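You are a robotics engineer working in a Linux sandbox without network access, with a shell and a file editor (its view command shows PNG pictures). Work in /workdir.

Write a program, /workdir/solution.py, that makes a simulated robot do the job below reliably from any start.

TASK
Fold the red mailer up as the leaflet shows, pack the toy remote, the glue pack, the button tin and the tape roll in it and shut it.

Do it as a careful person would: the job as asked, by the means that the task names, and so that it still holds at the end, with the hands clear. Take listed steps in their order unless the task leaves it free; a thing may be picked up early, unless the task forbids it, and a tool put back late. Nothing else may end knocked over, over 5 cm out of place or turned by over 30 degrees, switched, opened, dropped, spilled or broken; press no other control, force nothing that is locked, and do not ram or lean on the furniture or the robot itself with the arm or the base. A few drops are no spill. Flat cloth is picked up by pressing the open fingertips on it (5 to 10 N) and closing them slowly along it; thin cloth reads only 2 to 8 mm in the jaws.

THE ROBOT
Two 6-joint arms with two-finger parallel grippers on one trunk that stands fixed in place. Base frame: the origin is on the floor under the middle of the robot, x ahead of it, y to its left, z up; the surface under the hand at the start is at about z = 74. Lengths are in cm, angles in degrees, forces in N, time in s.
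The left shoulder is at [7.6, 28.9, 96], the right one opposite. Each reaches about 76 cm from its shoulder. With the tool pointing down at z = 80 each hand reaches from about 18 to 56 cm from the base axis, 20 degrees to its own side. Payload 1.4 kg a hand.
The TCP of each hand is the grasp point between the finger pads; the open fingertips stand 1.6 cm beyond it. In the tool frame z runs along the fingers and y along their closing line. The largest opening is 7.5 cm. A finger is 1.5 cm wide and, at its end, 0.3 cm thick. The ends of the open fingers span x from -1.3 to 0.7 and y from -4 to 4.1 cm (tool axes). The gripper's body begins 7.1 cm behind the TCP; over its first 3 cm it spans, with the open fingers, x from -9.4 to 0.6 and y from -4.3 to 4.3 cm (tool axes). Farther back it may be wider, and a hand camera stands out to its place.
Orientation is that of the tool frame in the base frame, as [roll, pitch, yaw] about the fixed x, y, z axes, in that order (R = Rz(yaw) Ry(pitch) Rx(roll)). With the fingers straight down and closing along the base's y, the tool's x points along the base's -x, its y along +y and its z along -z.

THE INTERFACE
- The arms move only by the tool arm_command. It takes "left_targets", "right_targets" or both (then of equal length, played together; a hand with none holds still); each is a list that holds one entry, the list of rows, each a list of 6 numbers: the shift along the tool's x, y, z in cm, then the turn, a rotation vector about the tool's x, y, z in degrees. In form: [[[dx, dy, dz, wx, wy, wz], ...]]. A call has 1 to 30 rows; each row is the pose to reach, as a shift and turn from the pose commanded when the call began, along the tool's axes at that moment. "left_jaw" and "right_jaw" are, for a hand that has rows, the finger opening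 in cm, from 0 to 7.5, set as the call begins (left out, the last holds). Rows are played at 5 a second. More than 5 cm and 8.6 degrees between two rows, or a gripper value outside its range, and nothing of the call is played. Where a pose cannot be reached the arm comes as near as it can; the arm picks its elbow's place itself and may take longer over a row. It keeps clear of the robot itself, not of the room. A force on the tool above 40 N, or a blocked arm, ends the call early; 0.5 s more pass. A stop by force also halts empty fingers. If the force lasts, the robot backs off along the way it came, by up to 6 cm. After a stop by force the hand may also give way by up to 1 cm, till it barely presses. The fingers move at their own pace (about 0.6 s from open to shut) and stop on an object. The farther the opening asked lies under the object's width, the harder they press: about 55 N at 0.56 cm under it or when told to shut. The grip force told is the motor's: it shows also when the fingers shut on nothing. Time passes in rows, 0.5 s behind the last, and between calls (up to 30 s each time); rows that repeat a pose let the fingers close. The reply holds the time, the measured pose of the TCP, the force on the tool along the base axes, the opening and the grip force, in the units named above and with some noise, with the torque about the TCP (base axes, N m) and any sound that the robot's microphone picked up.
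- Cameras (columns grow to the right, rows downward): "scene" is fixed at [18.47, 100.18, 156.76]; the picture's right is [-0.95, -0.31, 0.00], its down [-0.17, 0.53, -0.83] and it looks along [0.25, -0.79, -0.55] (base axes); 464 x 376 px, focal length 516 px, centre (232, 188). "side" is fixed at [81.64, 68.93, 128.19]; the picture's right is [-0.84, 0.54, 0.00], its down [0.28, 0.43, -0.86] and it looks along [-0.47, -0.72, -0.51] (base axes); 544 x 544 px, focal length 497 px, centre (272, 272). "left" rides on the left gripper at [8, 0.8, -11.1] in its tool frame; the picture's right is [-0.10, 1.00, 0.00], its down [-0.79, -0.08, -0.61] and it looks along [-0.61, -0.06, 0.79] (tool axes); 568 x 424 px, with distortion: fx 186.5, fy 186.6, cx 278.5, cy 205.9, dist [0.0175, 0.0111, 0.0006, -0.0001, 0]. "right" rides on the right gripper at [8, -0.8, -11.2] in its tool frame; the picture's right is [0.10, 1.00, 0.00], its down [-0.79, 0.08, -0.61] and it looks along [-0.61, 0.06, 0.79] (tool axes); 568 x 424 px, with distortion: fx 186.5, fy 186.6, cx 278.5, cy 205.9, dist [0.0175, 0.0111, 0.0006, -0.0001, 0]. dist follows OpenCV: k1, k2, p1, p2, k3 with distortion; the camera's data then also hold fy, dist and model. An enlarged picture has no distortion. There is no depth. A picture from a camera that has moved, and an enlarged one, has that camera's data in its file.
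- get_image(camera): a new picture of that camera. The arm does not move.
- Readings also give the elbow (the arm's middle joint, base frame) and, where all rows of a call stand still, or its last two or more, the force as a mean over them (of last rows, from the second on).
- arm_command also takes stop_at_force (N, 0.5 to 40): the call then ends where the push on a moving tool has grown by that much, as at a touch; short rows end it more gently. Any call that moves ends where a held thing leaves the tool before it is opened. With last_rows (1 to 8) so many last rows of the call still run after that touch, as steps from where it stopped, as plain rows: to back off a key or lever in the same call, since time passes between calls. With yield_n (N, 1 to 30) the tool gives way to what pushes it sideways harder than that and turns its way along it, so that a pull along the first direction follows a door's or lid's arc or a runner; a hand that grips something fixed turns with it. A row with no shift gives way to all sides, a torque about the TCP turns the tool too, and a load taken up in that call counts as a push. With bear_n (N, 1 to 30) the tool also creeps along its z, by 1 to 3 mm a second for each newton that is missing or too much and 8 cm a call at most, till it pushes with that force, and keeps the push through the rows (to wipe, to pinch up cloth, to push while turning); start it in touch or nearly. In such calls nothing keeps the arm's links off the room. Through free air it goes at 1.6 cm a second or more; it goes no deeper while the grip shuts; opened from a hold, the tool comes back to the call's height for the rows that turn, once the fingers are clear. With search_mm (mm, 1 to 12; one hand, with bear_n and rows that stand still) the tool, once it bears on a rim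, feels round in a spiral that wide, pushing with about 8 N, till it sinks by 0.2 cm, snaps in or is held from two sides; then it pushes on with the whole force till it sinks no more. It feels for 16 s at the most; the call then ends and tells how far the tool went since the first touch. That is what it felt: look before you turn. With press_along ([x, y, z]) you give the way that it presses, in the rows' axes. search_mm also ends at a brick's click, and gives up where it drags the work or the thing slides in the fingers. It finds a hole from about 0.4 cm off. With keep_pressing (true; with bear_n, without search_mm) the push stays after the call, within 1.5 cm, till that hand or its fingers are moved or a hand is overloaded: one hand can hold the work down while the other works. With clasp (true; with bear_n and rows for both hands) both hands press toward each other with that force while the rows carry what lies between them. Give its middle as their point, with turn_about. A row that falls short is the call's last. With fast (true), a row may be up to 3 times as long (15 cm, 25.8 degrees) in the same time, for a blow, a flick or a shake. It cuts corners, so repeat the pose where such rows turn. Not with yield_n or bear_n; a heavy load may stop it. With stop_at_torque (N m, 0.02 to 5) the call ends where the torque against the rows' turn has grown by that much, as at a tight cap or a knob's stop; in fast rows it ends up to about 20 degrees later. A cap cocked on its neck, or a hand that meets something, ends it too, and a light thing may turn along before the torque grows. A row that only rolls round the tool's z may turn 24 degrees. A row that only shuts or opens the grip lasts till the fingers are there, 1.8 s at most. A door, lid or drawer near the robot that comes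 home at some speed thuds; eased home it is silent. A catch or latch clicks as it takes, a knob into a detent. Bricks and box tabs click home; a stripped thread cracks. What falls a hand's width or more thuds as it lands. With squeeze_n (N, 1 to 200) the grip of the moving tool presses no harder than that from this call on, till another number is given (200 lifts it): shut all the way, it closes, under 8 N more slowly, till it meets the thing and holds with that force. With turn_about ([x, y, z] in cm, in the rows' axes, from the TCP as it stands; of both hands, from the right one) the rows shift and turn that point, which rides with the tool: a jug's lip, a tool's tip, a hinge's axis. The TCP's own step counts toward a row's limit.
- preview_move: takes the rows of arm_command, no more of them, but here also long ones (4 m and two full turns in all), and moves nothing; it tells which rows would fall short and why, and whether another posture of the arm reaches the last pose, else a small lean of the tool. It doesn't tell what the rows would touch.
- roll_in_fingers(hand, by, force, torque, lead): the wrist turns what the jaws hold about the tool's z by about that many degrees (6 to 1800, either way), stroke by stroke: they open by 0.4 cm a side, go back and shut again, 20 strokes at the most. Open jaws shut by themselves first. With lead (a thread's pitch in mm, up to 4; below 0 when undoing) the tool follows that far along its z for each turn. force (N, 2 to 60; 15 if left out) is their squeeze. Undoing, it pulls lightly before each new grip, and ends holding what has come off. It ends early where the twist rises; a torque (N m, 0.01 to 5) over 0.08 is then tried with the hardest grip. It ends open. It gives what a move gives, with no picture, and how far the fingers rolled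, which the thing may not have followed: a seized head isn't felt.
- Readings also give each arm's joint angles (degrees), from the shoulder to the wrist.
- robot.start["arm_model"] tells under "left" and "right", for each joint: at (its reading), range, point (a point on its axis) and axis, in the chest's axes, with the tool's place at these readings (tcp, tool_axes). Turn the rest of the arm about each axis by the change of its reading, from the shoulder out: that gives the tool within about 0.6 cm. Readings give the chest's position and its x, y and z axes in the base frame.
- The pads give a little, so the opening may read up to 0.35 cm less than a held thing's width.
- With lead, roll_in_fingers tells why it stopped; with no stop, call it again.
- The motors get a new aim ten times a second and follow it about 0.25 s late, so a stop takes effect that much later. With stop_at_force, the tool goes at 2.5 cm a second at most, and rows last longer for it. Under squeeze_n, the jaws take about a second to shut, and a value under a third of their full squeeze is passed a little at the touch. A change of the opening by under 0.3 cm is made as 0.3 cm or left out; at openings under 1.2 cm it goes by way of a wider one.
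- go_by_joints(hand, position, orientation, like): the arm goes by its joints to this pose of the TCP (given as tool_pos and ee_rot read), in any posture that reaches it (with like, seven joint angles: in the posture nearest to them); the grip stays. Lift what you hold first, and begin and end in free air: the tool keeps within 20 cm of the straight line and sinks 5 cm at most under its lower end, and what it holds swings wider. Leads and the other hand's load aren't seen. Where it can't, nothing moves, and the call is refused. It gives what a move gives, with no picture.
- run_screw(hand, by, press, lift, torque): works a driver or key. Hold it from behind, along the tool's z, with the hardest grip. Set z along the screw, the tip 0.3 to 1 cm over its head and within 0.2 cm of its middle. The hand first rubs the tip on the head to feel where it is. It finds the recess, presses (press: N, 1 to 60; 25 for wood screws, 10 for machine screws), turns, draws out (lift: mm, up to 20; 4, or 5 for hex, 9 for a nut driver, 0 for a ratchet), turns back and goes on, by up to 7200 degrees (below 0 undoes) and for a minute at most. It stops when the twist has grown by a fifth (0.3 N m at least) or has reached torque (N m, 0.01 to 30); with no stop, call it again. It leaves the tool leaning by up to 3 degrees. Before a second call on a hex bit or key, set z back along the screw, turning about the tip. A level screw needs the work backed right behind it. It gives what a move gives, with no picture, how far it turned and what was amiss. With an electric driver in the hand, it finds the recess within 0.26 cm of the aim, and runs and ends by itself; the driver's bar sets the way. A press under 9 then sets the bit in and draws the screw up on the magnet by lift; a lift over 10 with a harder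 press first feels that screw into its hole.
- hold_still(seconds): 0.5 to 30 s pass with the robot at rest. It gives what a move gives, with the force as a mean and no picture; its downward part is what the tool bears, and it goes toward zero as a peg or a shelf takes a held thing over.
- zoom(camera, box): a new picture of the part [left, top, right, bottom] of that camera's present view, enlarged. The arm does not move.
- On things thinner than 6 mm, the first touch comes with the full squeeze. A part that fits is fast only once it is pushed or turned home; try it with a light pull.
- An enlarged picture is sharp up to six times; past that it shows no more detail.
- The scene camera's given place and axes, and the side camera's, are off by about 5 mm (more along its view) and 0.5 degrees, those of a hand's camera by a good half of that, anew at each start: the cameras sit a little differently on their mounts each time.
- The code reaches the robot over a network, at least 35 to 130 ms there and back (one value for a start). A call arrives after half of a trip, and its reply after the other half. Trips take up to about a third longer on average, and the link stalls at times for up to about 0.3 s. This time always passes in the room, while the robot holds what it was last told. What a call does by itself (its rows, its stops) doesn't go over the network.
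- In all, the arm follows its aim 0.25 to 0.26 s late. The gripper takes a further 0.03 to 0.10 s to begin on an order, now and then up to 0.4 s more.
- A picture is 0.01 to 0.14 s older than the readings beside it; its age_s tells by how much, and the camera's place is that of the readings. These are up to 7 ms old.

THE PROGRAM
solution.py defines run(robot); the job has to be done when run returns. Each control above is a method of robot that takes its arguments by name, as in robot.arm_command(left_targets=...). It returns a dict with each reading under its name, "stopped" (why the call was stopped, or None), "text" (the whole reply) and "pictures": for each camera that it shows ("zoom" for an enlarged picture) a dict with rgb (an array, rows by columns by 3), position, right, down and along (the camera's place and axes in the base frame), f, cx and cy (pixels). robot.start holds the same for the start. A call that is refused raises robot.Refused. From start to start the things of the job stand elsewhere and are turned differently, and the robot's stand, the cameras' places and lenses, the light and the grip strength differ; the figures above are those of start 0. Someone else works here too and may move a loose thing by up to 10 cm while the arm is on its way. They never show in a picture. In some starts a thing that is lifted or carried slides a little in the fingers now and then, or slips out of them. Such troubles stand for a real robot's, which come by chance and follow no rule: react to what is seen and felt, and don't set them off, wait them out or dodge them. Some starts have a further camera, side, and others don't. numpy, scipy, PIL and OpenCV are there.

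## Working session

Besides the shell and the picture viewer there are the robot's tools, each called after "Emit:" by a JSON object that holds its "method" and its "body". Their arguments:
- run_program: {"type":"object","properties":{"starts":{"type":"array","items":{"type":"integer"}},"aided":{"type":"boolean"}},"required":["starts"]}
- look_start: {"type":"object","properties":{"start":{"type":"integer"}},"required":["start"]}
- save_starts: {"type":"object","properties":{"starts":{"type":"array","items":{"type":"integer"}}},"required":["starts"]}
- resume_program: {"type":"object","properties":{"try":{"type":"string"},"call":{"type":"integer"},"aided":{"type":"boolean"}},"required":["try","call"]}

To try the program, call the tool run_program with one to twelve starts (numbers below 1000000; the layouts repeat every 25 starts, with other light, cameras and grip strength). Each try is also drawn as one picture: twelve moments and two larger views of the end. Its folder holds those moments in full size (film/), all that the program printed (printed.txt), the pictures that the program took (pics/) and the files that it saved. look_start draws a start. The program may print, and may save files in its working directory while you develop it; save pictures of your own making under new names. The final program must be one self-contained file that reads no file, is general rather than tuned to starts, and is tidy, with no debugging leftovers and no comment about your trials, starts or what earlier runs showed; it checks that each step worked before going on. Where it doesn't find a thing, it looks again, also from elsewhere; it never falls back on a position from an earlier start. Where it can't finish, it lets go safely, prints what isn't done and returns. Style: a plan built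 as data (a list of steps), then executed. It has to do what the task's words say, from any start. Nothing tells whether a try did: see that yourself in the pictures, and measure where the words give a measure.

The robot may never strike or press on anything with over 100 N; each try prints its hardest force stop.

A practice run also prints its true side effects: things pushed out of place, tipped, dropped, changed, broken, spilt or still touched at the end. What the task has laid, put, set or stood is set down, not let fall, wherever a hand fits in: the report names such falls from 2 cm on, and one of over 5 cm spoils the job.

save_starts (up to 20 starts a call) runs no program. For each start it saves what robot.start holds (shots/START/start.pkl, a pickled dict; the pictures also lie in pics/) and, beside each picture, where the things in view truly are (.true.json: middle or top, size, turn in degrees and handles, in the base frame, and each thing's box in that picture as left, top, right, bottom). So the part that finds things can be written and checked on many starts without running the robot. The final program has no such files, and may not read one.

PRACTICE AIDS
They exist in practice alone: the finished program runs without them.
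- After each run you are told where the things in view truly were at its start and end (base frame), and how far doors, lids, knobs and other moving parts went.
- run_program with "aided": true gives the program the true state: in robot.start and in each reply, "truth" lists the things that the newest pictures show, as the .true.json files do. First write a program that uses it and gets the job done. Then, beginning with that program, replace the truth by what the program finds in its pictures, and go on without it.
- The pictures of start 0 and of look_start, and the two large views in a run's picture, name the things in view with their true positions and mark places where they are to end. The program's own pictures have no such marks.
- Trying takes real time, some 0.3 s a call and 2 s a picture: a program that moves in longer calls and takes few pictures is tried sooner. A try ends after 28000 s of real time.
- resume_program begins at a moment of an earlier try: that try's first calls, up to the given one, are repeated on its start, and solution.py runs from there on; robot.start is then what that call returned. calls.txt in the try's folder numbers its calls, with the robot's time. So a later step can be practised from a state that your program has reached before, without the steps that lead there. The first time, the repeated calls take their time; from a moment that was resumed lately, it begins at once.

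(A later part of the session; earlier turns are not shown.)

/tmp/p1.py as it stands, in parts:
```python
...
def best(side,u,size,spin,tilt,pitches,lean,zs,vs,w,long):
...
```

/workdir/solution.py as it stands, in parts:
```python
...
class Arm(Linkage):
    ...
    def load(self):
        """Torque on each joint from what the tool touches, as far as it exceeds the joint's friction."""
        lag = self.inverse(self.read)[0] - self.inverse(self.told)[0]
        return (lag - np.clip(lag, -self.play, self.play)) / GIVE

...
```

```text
truly, parts that move: red mailer right front ear turns from 90 (shut) to 0 (open) degrees: -0 at the start, -22.8 to 152.6 on the way, 89.5 at the end; red mailer front wall turns from 90 (shut) to 0 (open) degrees: -0 at the start, -0 to 145.4 on the way, 89.2 at the end; red mailer left front ear turns from 90 (shut) to 0 (open) degrees: -0 at the start, -20.9 to 153.7 on the way, 89.5 at the end; red mailer right outer wall turns from 90 (shut) to 0 (open) degrees: -0 at the start, -0 to 90.4 on the way, 89.5 at the end; red mailer left wall top turns from 90 (shut) to 0 (open) degrees: 0 at the start, 0 to 99.4 on the way, 80.4 at the end; red mailer left inner wall turns from 90 (shut) to 0 (open) degrees: 0 at the start, 0 to 109.7 on the way, 98.8 at the end; red mailer left outer wall turns from 90 (shut) to 0 (open) degrees: -0 at the start, -0 to 90.4 on the way, 89.6 at the end; red mailer right wall top turns from 90 (shut) to 0 (open) degrees: 0 at the start, 0 to 99.3 on the way, 86.7 at the end
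The mailer is folded, packed and shut.

start 121: the program ran to its end; ended at 774 s after 423 calls; force stops 0; side effects: none; picture: runs/107_start121/film.png
truly, at the start (base frame, cm): red mailer middle [38.3, 6.2, 74.1], turned -65.0 degrees; toy remote middle [46.5, 40.1, 75.7], turned -55.0 degrees; red mailer inside top [38.7, 6.3, 74.3], turned -65.0 degrees; glue pack middle [58.7, -29.3, 75.8], turned -50.0 degrees; button tin middle [51.3, -37.4, 75.8], turned -42.0 degrees; tape roll middle [39.3, 50.9, 75.7], turned 33.0 degrees; red mailer left wall top middle [31.3, 21.6, 74.1], turned to 0.0 degrees (shut 90.0, open 0.0); red mailer left inner wall middle [29.9, 24.5, 74.1], turned to 0.0 degrees (shut 90.0, open 0.0); red mailer left outer wall middle [32.6, 18.7, 74.1], turned to -0.0 degrees (shut 90.0, open 0.0); red mailer left back ear middle [40.4, 21.2, 74.1], turned to 0.0 degrees (shut 90.0, open 0.0); red mailer left front ear middle [25.5, 14.4, 74.1], turned to -0.0 degrees (shut 90.0, open 0.0); red mailer right front ear middle [36.3, -8.9, 74.1], turned to -0.0 degrees (shut 90.0, open 0.0); red mailer left lid wing middle [48.4, 23.8, 74.1], turned to 0.0 degrees (shut 90.0, open 0.0); red mailer right outer wall middle [44.0, -6.4, 74.1], turned to -0.0 degrees (shut 90.0, open 0.0); red mailer front wall middle [30.8, 2.7, 74.1], turned to -0.0 degrees (shut 90.0, open 0.0); red mailer right wall top middle [45.4, -9.3, 74.1], turned to 0.0 degrees (shut 90.0, open 0.0)
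truly, at the end (base frame, cm): red mailer middle [42.3, 1.1, 74.1], turned -88.0 degrees; toy remote middle [44.8, 1.1, 75.2], turned -88.0 degrees; red mailer inside top [42.7, 1.1, 74.3], turned -88.0 degrees; glue pack middle [41.0, 0.4, 75.3], turned -87.0 degrees; button tin middle [40.7, -4.8, 75.3], turned -33.0 degrees; tape roll middle [39.8, 6.7, 75.2], turned 5.0 degrees; red mailer right wall top middle [42.7, -9.5, 80.0], turned to 85.7 degrees (shut 90.0, open 0.0); red mailer left wall top middle [41.9, 11.6, 80.0], turned to 80.7 degrees (shut 90.0, open 0.0); red mailer right outer wall middle [42.7, -9.8, 77.1], turned to 89.5 degrees (shut 90.0, open 0.0); red mailer right front ear middle [39.6, -9.6, 76.9], turned to 89.5 degrees (shut 90.0, open 0.0); red mailer left outer wall middle [41.8, 11.9, 77.1], turned to 89.6 degrees (shut 90.0, open 0.0); red mailer left front ear middle [38.8, 11.4, 76.9], turned to 89.5 degrees (shut 90.0, open 0.0); red mailer right inner wall middle [42.7, -9.1, 77.2], turned to 93.6 degrees (shut 90.0, open 0.0); red mailer left inner wall middle [41.9, 11.2, 77.2], turned to 98.5 degrees (shut 90.0, open 0.0); red mailer right lid wing middle [42.7, -8.2, 77.6], turned to 102.2 degrees (shut 90.0, open 0.0); red mailer left lid wing middle [42.0, 10.3, 77.6], turned to 102.3 degrees (shut 90.0, open 0.0)
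truly, parts that move: red mailer left wall top turns from 90 (shut) to 0 (open) degrees: 0 at the start, 0 to 99.2 on the way, 80.7 at the end; red mailer left inner wall turns from 90 (shut) to 0 (open) degrees: 0 at the start, 0 to 108.4 on the way, 98.5 at the end; red mailer left outer wall turns from 90 (shut) to 0 (open) degrees: -0 at the start, -0 to 90.4 on the way, 89.6 at the end; red mailer left back ear turns from 90 (shut) to 0 (open) degrees: 0 at the start, 0 to 160.3 on the way, 89.5 at the end; red mailer left front ear turns from 90 (shut) to 0 (open) degrees: -0 at the start, -22.7 to 152.4 on the way, 89.5 at the end; red mailer right front ear turns from 90 (shut) to 0 (open) degrees: -0 at the start, -24.5 to 153.4 on the way, 89.5 at the end; red mailer left lid wing turns from 90 (shut) to 0 (open) degrees: 0 at the start, 0 to 172 on the way, 102.3 at the end; red mailer right outer wall turns from 90 (shut) to 0 (open) degrees: -0 at the start, -0 to 90.4 on the way, 89.5 at the end
The mailer is folded, packed and shut.

start 122: the program ran to its end; ended at 794 s after 430 calls; force stops 0; side effects: none; picture: runs/107_start122/film.png
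truly, at the start (base frame, cm): red mailer middle [46.4, 2.2, 74.1], turned -112.0 degrees; toy remote middle [60.0, 32.8, 75.7], turned -4.0 degrees; red mailer inside top [46.8, 2.0, 74.3], turned -112.0 degrees; glue pack middle [70.6, -33.1, 75.8], turned -111.0 degrees; button tin middle [59.8, -30.7, 75.8], turned -103.0 degrees; tape roll middle [47.1, 34.2, 75.7], turned 84.0 degrees; goods board middle [56.0, 33.2, 74.4], turned -96.0 degrees; red mailer right inner wall middle [38.7, -16.5, 74.1], turned to 0.0 degrees (shut 90.0, open 0.0); goods board middle [64.7, -31.8, 74.4], turned -103.0 degrees; red mailer left front ear middle [43.8, 17.2, 74.1], turned to -0.0 degrees (shut 90.0, open 0.0); red mailer right wall top middle [39.9, -13.5, 74.1], turned to 0.0 degrees (shut 90.0, open 0.0); red mailer left inner wall middle [54.1, 20.8, 74.1], turned to 0.0 degrees (shut 90.0, open 0.0)
truly, at the end (base frame, cm): red mailer middle [40.7, 0.9, 74.1], turned -88.0 degrees; toy remote middle [43.2, 1.2, 75.2], turned -88.0 degrees; red mailer inside top [41.1, 0.9, 74.3], turned -88.0 degrees; glue pack middle [39.4, 0.3, 75.3], turned -95.0 degrees; button tin middle [39.2, -5.0, 75.3], turned -103.0 degrees; tape roll middle [38.3, 6.6, 75.2], turned 82.0 degrees; red mailer right wall top middle [41.1, -9.6, 80.0], turned to 87.2 degrees (shut 90.0, open 0.0); red mailer left wall top middle [40.3, 11.4, 80.0], turned to 81.2 degrees (shut 90.0, open 0.0); red mailer right outer wall middle [41.1, -9.9, 77.1], turned to 89.5 degrees (shut 90.0, open 0.0); red mailer right front ear middle [38.0, -9.7, 76.9], turned to 89.5 degrees (shut 90.0, open 0.0); red mailer right inner wall middle [41.1, -9.2, 77.1], turned to 92.1 degrees (shut 90.0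, open 0.0); red mailer left outer wall middle [40.2, 11.7, 77.1], turned to 89.6 degrees (shut 90.0, open 0.0); red mailer left front ear middle [37.2, 11.3, 76.9], turned to 89.5 degrees (shut 90.0, open 0.0); red mailer right lid wing middle [41.1, -8.3, 77.6], turned to 102.2 degrees (shut 90.0, open 0.0); red mailer left inner wall middle [40.3, 11.0, 77.2], turned to 98.0 degrees (shut 90.0, open 0.0); red mailer right back ear middle [44.1, -9.5, 76.9], turned to 89.5 degrees (shut 90.0, open 0.0)
truly, parts that move: red mailer right inner wall turns from 90 (shut) to 0 (open) degrees: 0 at the start, 0 to 111.6 on the way, 92.1 at the end; red mailer left front ear turns from 90 (shut) to 0 (open) degrees: -0 at the start, -15.2 to 153.8 on the way, 89.5 at the end; red mailer right wall top turns from 90 (shut) to 0 (open) degrees: 0 at the start, 0 to 99.1 on the way, 87.2 at the end; red mailer left inner wall turns from 90 (shut) to 0 (open) degrees: 0 at the start, 0 to 109.2 on the way, 98 at the end; red mailer right outer wall turns from 90 (shut) to 0 (open) degrees: -0 at the start, -0 to 90.4 on the way, 89.5 at the end; red mailer right back ear turns from 90 (shut) to 0 (open) degrees: 0 at the start, 0 to 152.9 on the way, 89.5 at the end; red mailer right front ear turns from 90 (shut) to 0 (open) degrees: -0 at the start, -18.4 to 154.1 on the way, 89.5 at the end; red mailer left outer wall turns from 90 (shut) to 0 (open) degrees: -0 at the start, -0 to 90.4 on the way, 89.6 at the end
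The mailer is folded, packed and shut.

start 123: the program ran to its end; ended at 775 s after 411 calls; force stops 1, the hardest at 42 N; side effects: none; picture: runs/107_start123/film.png
truly, at the start (base frame, cm): red mailer middle [46.9, -4.5, 74.1], turned -58.0 degrees; toy remote middle [52.5, 34.4, 75.7], turned 168.0 degrees; red mailer inside top [47.2, -4.3, 74.3], turned -58.0 degrees; glue pack middle [56.6, -42.0, 75.8], turned -86.0 degrees; button tin middle [45.8, -44.2, 75.8], turned -78.0 degrees; tape roll middle [65.1, 31.3, 75.7], turned -104.0 degrees; red mailer front wall middle [39.9, -9.0, 74.1], turned to 0.0 degrees (shut 90.0, open 0.0); red mailer right front ear middle [46.8, -19.8, 74.1], turned to -0.0 degrees (shut 90.0, open 0.0); red mailer right outer wall middle [54.2, -16.2, 74.1], turned to -0.0 degrees (shut 90.0, open 0.0); red mailer left front ear middle [33.1, 2.0, 74.1], turned to -0.0 degrees (shut 90.0, open 0.0); red mailer right wall top middle [55.9, -18.9, 74.1], turned to 0.0 degrees (shut 90.0, open 0.0); red mailer right inner wall middle [57.6, -21.6, 74.1], turned to 0.0 degrees (shut 90.0, open 0.0); red mailer left outer wall middle [39.5, 7.1, 74.1], turned to -0.0 degrees (shut 90.0, open 0.0); red mailer back wall middle [53.9, -0.1, 74.1], turned to -0.0 degrees (shut 90.0, open 0.0); red mailer right back ear middle [60.6, -11.1, 74.1], turned to 0.0 degrees (shut 90.0, open 0.0); red mailer left wall top middle [37.8, 9.8, 74.1], turned to 0.0 degrees (shut 90.0, open 0.0)
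truly, at the end (base frame, cm): red mailer middle [41.7, 0.1, 74.1], turned -89.0 degrees; toy remote middle [44.2, -0.3, 75.2], turned 90.0 degrees; red mailer inside top [42.1, 0.1, 74.3], turned -89.0 degrees; glue pack middle [40.1, -0.5, 75.3], turned -87.0 degrees; button tin middle [40.0, -6.1, 75.3], turned -59.0 degrees; tape roll middle [39.7, 5.7, 75.2], turned -100.0 degrees; red mailer right wall top middle [41.8, -10.5, 80.0], turned to 88.2 degrees (shut 90.0, open 0.0); red mailer left wall top middle [41.5, 10.6, 80.0], turned to 80.8 degrees (shut 90.0, open 0.0); red mailer right outer wall middle [41.8, -10.8, 77.1], turned to 89.5 degrees (shut 90.0, open 0.0); red mailer right front ear middle [38.8, -10.5, 76.9], turned to 89.5 degrees (shut 90.0, open 0.0); red mailer left outer wall middle [41.5, 10.9, 77.1], turned to 89.6 degrees (shut 90.0, open 0.0); red mailer right inner wall middle [41.8, -10.1, 77.1], turned to 91.1 degrees (shut 90.0, open 0.0); red mailer left front ear middle [38.4, 10.5, 76.9], turned to 89.5 degrees (shut 90.0, open 0.0); red mailer right lid wing middle [41.9, -9.2, 77.6], turned to 102.3 degrees (shut 90.0, open 0.0); red mailer left inner wall middle [41.5, 10.2, 77.2], turned to 98.4 degrees (shut 90.0, open 0.0); red mailer right back ear middle [44.8, -10.4, 76.9], turned to 89.5 degrees (shut 90.0, open 0.0)
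truly, parts that move: red mailer front wall turns from 90 (shut) to 0 (open) degrees: 0 at the start, 0 to 142.3 on the way, 89.1 at the end; red mailer right front ear turns from 90 (shut) to 0 (open) degrees: -0 at the start, -12.6 to 152.7 on the way, 89.5 at the end; red mailer right outer wall turns from 90 (shut) to 0 (open) degrees: -0 at the start, -0 to 90.4 on the way, 89.5 at the end; red mailer left front ear turns from 90 (shut) to 0 (open) degrees: -0 at the start, -12.6 to 153.2 on the way, 89.5 at the end; red mailer right wall top turns from 90 (shut) to 0 (open) degrees: 0 at the start, 0 to 99 on the way, 88.2 at the end; red mailer right inner wall turns from 90 (shut) to 0 (open) degrees: 0 at the start, 0 to 110.6 on the way, 91.1 at the end; red mailer left outer wall turns from 90 (shut) to 0 (open) degrees: -0 at the start, -0 to 90.4 on the way, 89.6 at the end; red mailer back wall turns from 90 (shut) to 0 (open) degrees: -0 at the start, -0.1 to 91.3 on the way, 91.3 at the end
The mailer is folded, packed and shut.
```

```bash
cd /workdir; md5sum solution.py; ls runs/107_start119 runs/107_start119/film | tr '\n' ' '; python3 - <<'E'
import glob, json, re, numpy as np, cv2
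from PIL import Image
rows = []
for s in range(112, 124):
    R = '/workdir/runs/107_start%d/' % s; best = None
    for f in sorted(glob.glob(R + 'pics/*_left.json')):
        c = json.load(open(f)); p = c['position']
        if abs(p[1]) < 16 and 92 < p[2] < 101 and int(f.split('/')[-1][:3]) > 250: best = f
    im = np.array(Image.open(best.replace('.json', '.png')).convert('RGB'))[:300, 130:450].copy(); cv2.putText(im, '%d %s' % (s, best.split('/')[-1][:3]), (4, 18), 0, .6, (255, 255, 0), 2); rows.append(im)
Image.fromarray(np.vstack([np.hstack(rows[i:i + 4]) for i in range(0, 12, 4)])).save('/tmp/o.png')
E
```

```text
ed066fcb444c22a8c16f2e13292658e4  solution.py
runs/107_start119: calls.txt film film.png pics printed.txt solution.py  runs/107_start119/film: 00_0s.png 01_38s.png 02_72s.png 03_109s.png 04_161s.png 05_200s.png 06_283s.png 07_354s.png 08_496s.png 09_690s.png 10_768s.png 11_856s.png 
```

View /tmp/o.png

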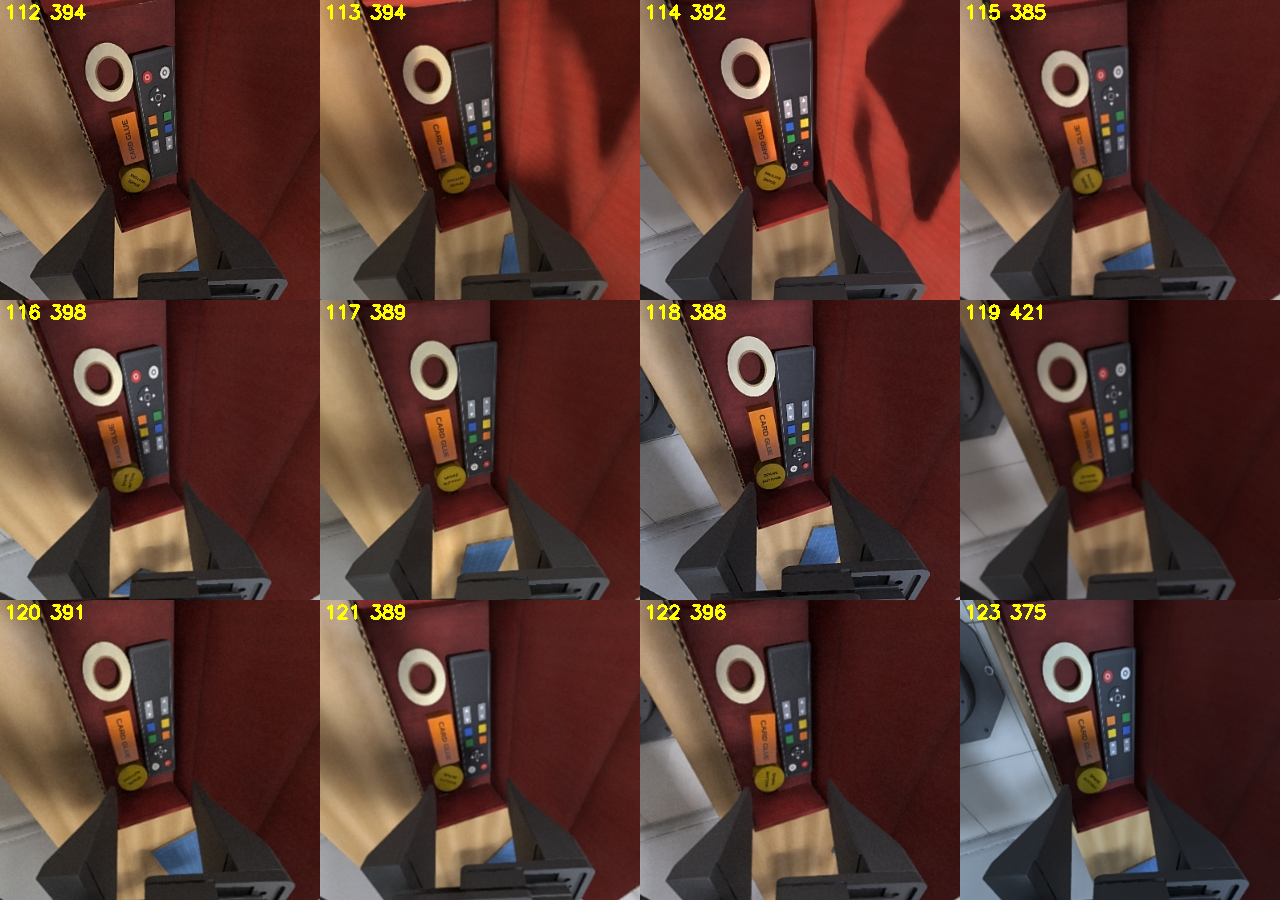

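View /workdir/runs/107_start119/film.png

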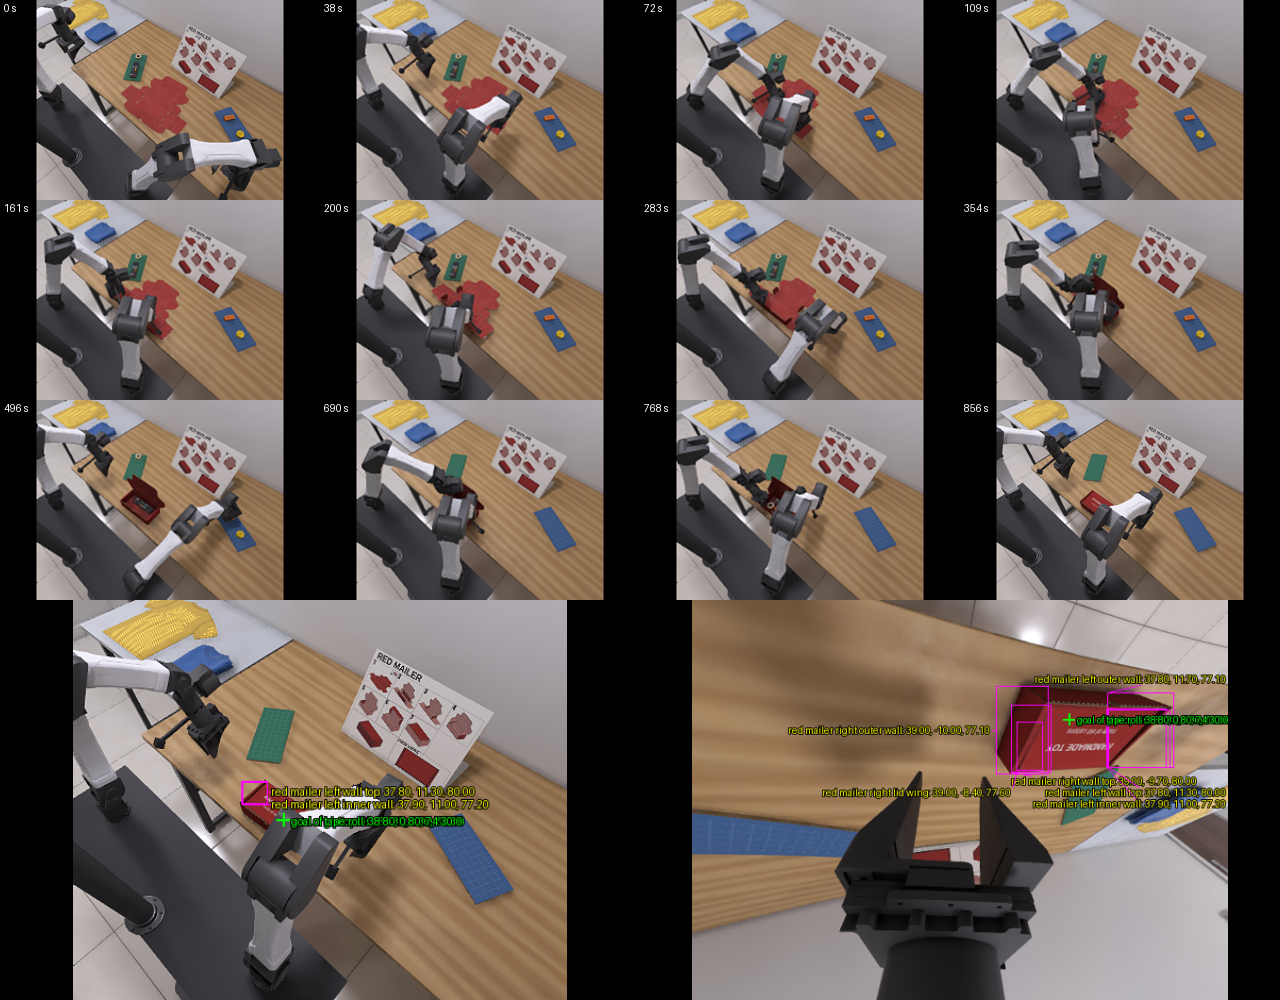

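```bash
cd /workdir; md5sum solution.py runs/107_start119/solution.py; wc -l solution.py; ls runs | tail -30; ls runs/107_start113; for s in 113 123; do echo == $s; cat runs/107_start$s/printed.txt; grep -n -i "force" runs/107_start$s/calls.txt | grep -v stop_at_force | head -10; done
```

```text
ed066fcb444c22a8c16f2e13292658e4  solution.py
ed066fcb444c22a8c16f2e13292658e4  runs/107_start119/solution.py
1831 solution.py
104_start30
104_start31
104_start34
104_start38
104_start53
105_start25
106_start100
106_start101
106_start102
106_start103
106_start104
106_start105
106_start106
106_start107
106_start108
106_start109
106_start110
106_start111
107_start112
107_start113
107_start114
107_start115
107_start116
107_start117
107_start118
107_start119
107_start120
107_start121
107_start122
107_start123
calls.txt
film
film.png
pics
printed.txt
solution.py
== 113
The mailer is folded, packed and shut.
== 123
The mailer is folded, packed and shut.
```

```bash
cd /workdir; grep -n -E "open\(|pickle|np\.load|imread|imwrite|truth|savez|start [0-9]|trial|debug|TODO" solution.py | head; head -5 runs/107_start113/calls.txt; wc -l runs/107_start113/calls.txt; ls runs/107_start113/film; cat src/y_plan.py src/z_run.py
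```

```text
539:                for trial in (x + move, x - move):
540:                    value = score(trial)
542:                        x, best = trial, value
1 3.4 s arm_command
2 3.5 s get_image
3 3.6 s get_image
4 3.6 s get_image
5 6.9 s arm_command
429 runs/107_start113/calls.txt
00_0s.png
01_22s.png
02_71s.png
03_97s.png
04_126s.png
05_193s.png
06_244s.png
07_339s.png
08_423s.png
09_523s.png
10_727s.png
11_782s.png

# ---------------------------------------------------------------- when a step fails

def let_go(job):
    """Sets down what is carried, opens the hands and draws them back."""
    for side, arm in job.arms.items():
        with contextlib.suppress(Failed, job.robot.Refused):
            if job.carrier == side and arm.width > 1.4:
                job.move({side: pose((TABLE + MAT + GRIP_HEIGHT - at(arm.goal, TIP)[2]) * Z) @ arm.goal}, step=1, stop_at_force=12)
        out, _, height = abs(at(inv(job.place) @ arm.now(), TIP))
        with contextlib.suppress(Failed, job.robot.Refused):
            job.move({side: arm.now()}, hold=2)
            job.move({side: arm.goal}, {side: 7.5 if height > 9 else min(7.5, arm.width + 2.5)}, hold=3, squeeze_n=200)
        with contextlib.suppress(Failed, job.robot.Refused):
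            if height < 9 or out < 16:
                back = arm.goal @ pose(-4.5 * Z)
                raised = pose(np.clip((12 if out < 26 else 3) - height, 0, 8) * Z) @ back
                job.move({side: [back, raised, pose(arm.sign * max(0, 14 - out) * job.place[:3, 0]) @ raised]}, step=1.5)
    job.holder = job.carrier = None
    for side in SIDES:
        with contextlib.suppress(Failed, job.robot.Refused):
            job.park(side)
        with contextlib.suppress(Failed, job.robot.Refused):
            job.rejoin(side)


def recover(job):
    """Lets go, looks how the mailer now lies and stands, and brings it back to its place if it has been moved."""
    let_go(job)
    if job.room is None:
        return
    job.settled = False
    if job.angles['back'] > 10 and not clicked(job, 'right'):
        job.tell_apart(dict(floor=0, back=82), dict(floor=14, back=46), dict(floor=18, back=18))
        job.locate('floor', 'back')
    elif job.angles['tuck'] > 40:
        look_at_lid(job)
    else:
        job.locate(*sorted(job.loose))
    if not near(job.place, job.home, 2.5, 6) and job.angles['lid'] < 20:
        if job.angles['front'] < 55:
            square_up(job)
        else:
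            recentre(job, 'right' if job.place[1, 3] < job.home[1, 3] else 'left')
            let_go(job)
    job.settled = True


# ---------------------------------------------------------------- the plan

TRIES = 4
# what is to be done, how many steps to go back by if it fails, the action and its arguments
PLAN = [
    ('find the blank and calibrate the hands on it', 0, survey),
    ('square the blank up', 0, square_up),
    ('lift the right front ear', 0, lift_ear, 'right'),
    ('lift the front wall', 1, lift_front, 'right'),
    ('stand the front wall up', 2, stand_front, 'right'),
    ('fold the left front ear in', 0, fold_front_ear, 'left'),
    ('fold the left back ear in', 0, fold_back_ear, 'left'),
    ('loosen the left side', 0, loosen_strip, 'left'),
    ('put the blank straight', 0, recentre, 'right'),
    ('fold the right front ear in', 0, fold_front_ear, 'right'),
    ('fold the right back ear in', 0, fold_back_ear, 'right'),
    ('loosen the right side', 0, loosen_strip, 'right'),
    ('put the blank straight again', 0, recentre, 'left'),
    ('raise the back wall', 0, raise_back, 'right'),
    ('roll the right side wall in', 1, close_side, 'right'),
    ('let go of the back wall', 0, leave_back, 'right'),
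    ('roll the left side wall in', 0, close_side, 'left'),
    ('let go of the tray', 0, finish_tray),
    ('pack the toy remote', 0, pack, 'toy remote'),
    ('pack the glue pack', 0, pack, 'glue pack'),
    ('pack the button tin', 0, pack, 'button tin'),
    ('pack the tape roll', 0, pack, 'tape roll'),
    ('fold the left wing in', 0, turn_wing, 'left'),
    ('crease the left wing', 1, crease_wing, 'left'),
    ('fold the right wing in', 0, turn_wing, 'right'),
    ('crease the right wing', 1, crease_wing, 'right'),
    ('crease the tuck flap', 0, crease_tuck, 'right'),
    ('shut the lid', 0, shut_lid, 'right'),
]


def execute(job, number=0):
    """Works through the plan; after a failure it lets go, looks again and retries. Returns the steps that are not done."""
    failures, shaken = [0] * len(PLAN), False
    while number < len(PLAN):
        what, back, action, *arguments = PLAN[number]
        try:
            if shaken:
                recover(job)
            action(job, *arguments)
            number, shaken = number + 1, False
        except (Failed, job.robot.Refused, np.linalg.LinAlgError, ValueError, cv2.error) as trouble:
            print(f'Trying to {what}: {trouble}.')
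            failures[number] += 1
            if failures[number] == TRIES:
                let_go(job)
                break
            number, shaken = number - back, True
    return [step[0] for step in PLAN[number:]]


def run(robot):
    left_to_do = execute(Job(robot))
    print('Not done: ' + '; '.join(left_to_do) + '.' if left_to_do else 'The mailer is folded, packed and shut.')
```

Emit:
{"method": "run_program", "body": {"starts": [124,125,126,127,128,129,130,131,132,133,134,135]}}

```text
start 124: the program ran to its end; ended at 783 s after 432 calls; force stops 1, the hardest at 54 N; side effects: none; picture: runs/108_start124/film.png
truly, at the start (base frame, cm): red mailer middle [46.4, -1.9, 74.1], turned -91.0 degrees; toy remote middle [62.0, 21.5, 75.7], turned -83.0 degrees; red mailer inside top [46.8, -2.0, 74.3], turned -91.0 degrees; glue pack middle [53.7, -42.9, 75.8], turned -84.0 degrees; button tin middle [43.0, -45.5, 75.8], turned -76.0 degrees; tape roll middle [60.8, 34.5, 75.7], turned 5.0 degrees; red mailer right front ear middle [38.0, -14.7, 74.1], turned to -0.0 degrees (shut 90.0, open 0.0); red mailer right inner wall middle [46.1, -22.1, 74.1], turned to 0.0 degrees (shut 90.0, open 0.0); red mailer right wall top middle [46.1, -18.9, 74.1], turned to 0.0 degrees (shut 90.0, open 0.0); red mailer right outer wall middle [46.2, -15.7, 74.1], turned to -0.0 degrees (shut 90.0, open 0.0); red mailer right back ear middle [54.3, -14.9, 74.1], turned to 0.0 degrees (shut 90.0, open 0.0); red mailer front wall middle [38.1, -1.8, 74.1], turned to -0.0 degrees (shut 90.0, open 0.0); goods board middle [47.9, -44.3, 74.4], turned -76.0 degrees; red mailer back wall middle [54.7, -2.1, 74.1], turned to -0.0 degrees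 (shut 90.0, open 0.0); red mailer right lid wing middle [62.7, -14.0, 74.1], turned to 0.0 degrees (shut 90.0, open 0.0); red mailer left inner wall middle [46.6, 18.2, 74.1], turned to 0.0 degrees (shut 90.0, open 0.0)
truly, at the end (base frame, cm): red mailer middle [39.6, -1.6, 74.1], turned -90.0 degrees; toy remote middle [41.9, -1.6, 75.2], turned 88.0 degrees; red mailer inside top [40.0, -1.6, 74.3], turned -90.0 degrees; glue pack middle [37.9, -1.9, 75.3], turned -90.0 degrees; button tin middle [37.6, -7.6, 75.3], turned -57.0 degrees; tape roll middle [37.4, 4.3, 75.2], turned -1.0 degrees; red mailer right wall top middle [39.6, -12.1, 80.0], turned to 87.7 degrees (shut 90.0, open 0.0); red mailer left wall top middle [39.6, 8.9, 80.0], turned to 86.1 degrees (shut 90.0, open 0.0); red mailer right outer wall middle [39.6, -12.5, 77.1], turned to 89.5 degrees (shut 90.0, open 0.0); red mailer right front ear middle [36.5, -12.1, 76.9], turned to 89.5 degrees (shut 90.0, open 0.0); red mailer left outer wall middle [39.6, 9.2, 77.1], turned to 89.5 degrees (shut 90.0, open 0.0); red mailer right inner wall middle [39.6, -11.7, 77.1], turned to 91.6 degrees (shut 90.0, open 0.0); red mailer left front ear middle [36.5, 8.9, 76.9], turned to 89.5 degrees (shut 90.0, open 0.0); red mailer left inner wall middle [39.6, 8.5, 77.1], turned to 93.2 degrees (shut 90.0, open 0.0); red mailer right lid wing middle [39.6, -10.9, 77.6], turned to 102.3 degrees (shut 90.0, open 0.0); red mailer right back ear middle [42.5, -12.1, 76.9], turned to 89.5 degrees (shut 90.0, open 0.0)
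truly, parts that move: red mailer right front ear turns from 90 (shut) to 0 (open) degrees: -0 at the start, -14.8 to 154.5 on the way, 89.5 at the end; red mailer right inner wall turns from 90 (shut) to 0 (open) degrees: 0 at the start, 0 to 111.7 on the way, 91.6 at the end; red mailer right wall top turns from 90 (shut) to 0 (open) degrees: 0 at the start, 0 to 99 on the way, 87.7 at the end; red mailer right outer wall turns from 90 (shut) to 0 (open) degrees: -0 at the start, -0 to 90.4 on the way, 89.5 at the end; red mailer right back ear turns from 90 (shut) to 0 (open) degrees: 0 at the start, 0 to 158.8 on the way, 89.5 at the end; red mailer front wall turns from 90 (shut) to 0 (open) degrees: -0 at the start, -0 to 142.1 on the way, 89.2 at the end; red mailer back wall turns from 90 (shut) to 0 (open) degrees: -0 at the start, -0.4 to 91.3 on the way, 91.3 at the end; red mailer right lid wing turns from 90 (shut) to 0 (open) degrees: 0 at the start, -0.2 to 172 on the way, 102.3 at the end
The mailer is folded, packed and shut.

start 125: the program ran to its end; ended at 779 s after 431 calls; force stops 0; side effects: none; picture: runs/108_start125/film.png
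truly, at the start (base frame, cm): red mailer middle [40.5, -7.3, 74.1], turned -133.0 degrees; toy remote middle [43.7, 24.8, 75.7], turned -135.0 degrees; red mailer inside top [40.8, -7.6, 74.3], turned -133.0 degrees; glue pack middle [62.0, -43.4, 75.8], turned -58.0 degrees; button tin middle [53.6, -50.5, 75.8], turned -50.0 degrees; tape roll middle [53.2, 33.6, 75.7], turned -47.0 degrees; red mailer right wall top middle [28.9, -19.7, 74.1], turned to 0.0 degrees (shut 90.0, open 0.0); red mailer right outer wall middle [31.1, -17.3, 74.1], turned to -0.0 degrees (shut 90.0, open 0.0); red mailer right back ear middle [37.7, -22.3, 74.1], turned to 0.0 degrees (shut 90.0, open 0.0); red mailer right inner wall middle [26.7, -22.0, 74.1], turned to 0.0 degrees (shut 90.0, open 0.0); red mailer front wall middle [34.4, -1.6, 74.1], turned to 0.0 degrees (shut 90.0, open 0.0); red mailer right front ear middle [25.7, -11.1, 74.1], turned to -0.0 degrees (shut 90.0, open 0.0); red mailer right lid wing middle [44.5, -27.2, 74.1], turned to 0.0 degrees (shut 90.0, open 0.0); red mailer back wall middle [46.6, -12.9, 74.1], turned to -0.0 degrees (shut 90.0, open 0.0); red mailer left front ear middle [43.3, 7.7, 74.1], turned to -0.0 degrees (shut 90.0, open 0.0); red mailer lid middle [52.5, -18.5, 74.1], turned to -0.0 degrees (shut 90.0, open 0.0)
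truly, at the end (base frame, cm): red mailer middle [41.0, -5.1, 74.1], turned -87.0 degrees; toy remote middle [43.4, -4.9, 75.2], turned 93.0 degrees; red mailer inside top [41.4, -5.1, 74.3], turned -87.0 degrees; glue pack middle [40.0, -5.9, 75.3], turned -87.0 degrees; button tin middle [39.5, -11.3, 75.3], turned -22.0 degrees; tape roll middle [38.9, 0.2, 75.2], turned -55.0 degrees; red mailer right wall top middle [41.6, -15.6, 80.0], turned to 87.0 degrees (shut 90.0, open 0.0); red mailer left wall top middle [40.5, 5.4, 80.0], turned to 84.4 degrees (shut 90.0, open 0.0); red mailer right outer wall middle [41.6, -16.0, 77.1], turned to 89.5 degrees (shut 90.0, open 0.0); red mailer right front ear middle [38.6, -15.8, 76.9], turned to 89.5 degrees (shut 90.0, open 0.0); red mailer left outer wall middle [40.4, 5.7, 77.1], turned to 89.5 degrees (shut 90.0, open 0.0); red mailer right inner wall middle [41.6, -15.2, 77.1], turned to 92.3 degrees (shut 90.0, open 0.0); red mailer left front ear middle [37.4, 5.2, 76.9], turned to 89.5 degrees (shut 90.0, open 0.0); red mailer left inner wall middle [40.5, 5.0, 77.2], turned to 94.9 degrees (shut 90.0, open 0.0); red mailer right lid wing middle [41.6, -14.3, 77.6], turned to 102.2 degrees (shut 90.0, open 0.0); goods board middle [44.8, 29.0, 74.4], turned 123.0 degrees
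truly, parts that move: red mailer right wall top turns from 90 (shut) to 0 (open) degrees: 0 at the start, 0 to 98.5 on the way, 87 at the end; red mailer right outer wall turns from 90 (shut) to 0 (open) degrees: -0 at the start, -0 to 90.4 on the way, 89.5 at the end; red mailer right back ear turns from 90 (shut) to 0 (open) degrees: 0 at the start, 0 to 154.8 on the way, 89.5 at the end; red mailer right inner wall turns from 90 (shut) to 0 (open) degrees: 0 at the start, 0 to 111.4 on the way, 92.3 at the end; red mailer front wall turns from 90 (shut) to 0 (open) degrees: 0 at the start, 0 to 140.6 on the way, 89.1 at the end; red mailer right front ear turns from 90 (shut) to 0 (open) degrees: -0 at the start, -10.9 to 152.8 on the way, 89.5 at the end; red mailer right lid wing turns from 90 (shut) to 0 (open) degrees: 0 at the start, 0 to 172 on the way, 102.2 at the end; red mailer back wall turns from 90 (shut) to 0 (open) degrees: -0 at the start, -0.1 to 91.3 on the way, 91.3 at the end
The mailer is folded, packed and shut.

start 126: the program ran to its end; ended at 793 s after 430 calls; force stops 0; side effects: none; picture: runs/108_start126/film.png
truly, at the start (base frame, cm): red mailer middle [39.1, -5.5, 74.1], turned -84.0 degrees; toy remote middle [54.0, 32.5, 75.7], turned 133.0 degrees; red mailer inside top [39.5, -5.5, 74.3], turned -84.0 degrees; glue pack middle [46.4, -54.8, 75.8], turned -165.0 degrees; button tin middle [42.2, -44.6, 75.8], turned -157.0 degrees; tape roll middle [62.5, 22.7, 75.7], turned -139.0 degrees; red mailer right front ear middle [32.4, -19.2, 74.1], turned to -0.0 degrees (shut 90.0, open 0.0); red mailer right wall top middle [40.9, -22.4, 74.1], turned to 0.0 degrees (shut 90.0, open 0.0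); red mailer right outer wall middle [40.6, -19.2, 74.1], turned to -0.0 degrees (shut 90.0, open 0.0); red mailer right inner wall middle [41.3, -25.6, 74.1], turned to 0.0 degrees (shut 90.0, open 0.0); red mailer front wall middle [30.8, -6.4, 74.1], turned to -0.0 degrees (shut 90.0, open 0.0); red mailer right back ear middle [48.6, -17.4, 74.1], turned to 0.0 degrees (shut 90.0, open 0.0); red mailer back wall middle [47.3, -4.6, 74.1], turned to -0.0 degrees (shut 90.0, open 0.0); red mailer right lid wing middle [56.8, -15.4, 74.1], turned to 0.0 degrees (shut 90.0, open 0.0); goods board middle [56.6, 29.5, 74.4], turned 41.0 degrees; red mailer left front ear middle [29.5, 6.4, 74.1], turned to -0.0 degrees (shut 90.0, open 0.0)
truly, at the end (base frame, cm): red mailer middle [41.3, 0.8, 74.1], turned -89.0 degrees; toy remote middle [44.0, 0.9, 75.2], turned 87.0 degrees; red mailer inside top [41.7, 0.8, 74.3], turned -89.0 degrees; glue pack middle [39.3, 0.6, 75.3], turned -88.0 degrees; button tin middle [39.3, -5.0, 75.3], turned -134.0 degrees; tape roll middle [39.7, 6.7, 75.2], turned -128.0 degrees; red mailer right wall top middle [41.5, -9.7, 80.0], turned to 85.6 degrees (shut 90.0, open 0.0); red mailer left wall top middle [41.1, 11.3, 80.0], turned to 80.2 degrees (shut 90.0, open 0.0); red mailer right outer wall middle [41.5, -10.0, 77.1], turned to 89.5 degrees (shut 90.0, open 0.0); red mailer left outer wall middle [41.1, 11.7, 77.1], turned to 89.6 degrees (shut 90.0, open 0.0); red mailer left front ear middle [38.0, 11.3, 76.9], turned to 89.5 degrees (shut 90.0, open 0.0); red mailer right inner wall middle [41.5, -9.3, 77.2], turned to 93.7 degrees (shut 90.0, open 0.0); red mailer left inner wall middle [41.1, 11.0, 77.2], turned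 to 99.0 degrees (shut 90.0, open 0.0); red mailer right lid wing middle [41.6, -8.4, 77.6], turned to 102.2 degrees (shut 90.0, open 0.0); red mailer left lid wing middle [41.2, 10.1, 77.6], turned to 102.4 degrees (shut 90.0, open 0.0); red mailer left back ear middle [44.1, 11.4, 76.9], turned to 89.5 degrees (shut 90.0, open 0.0)
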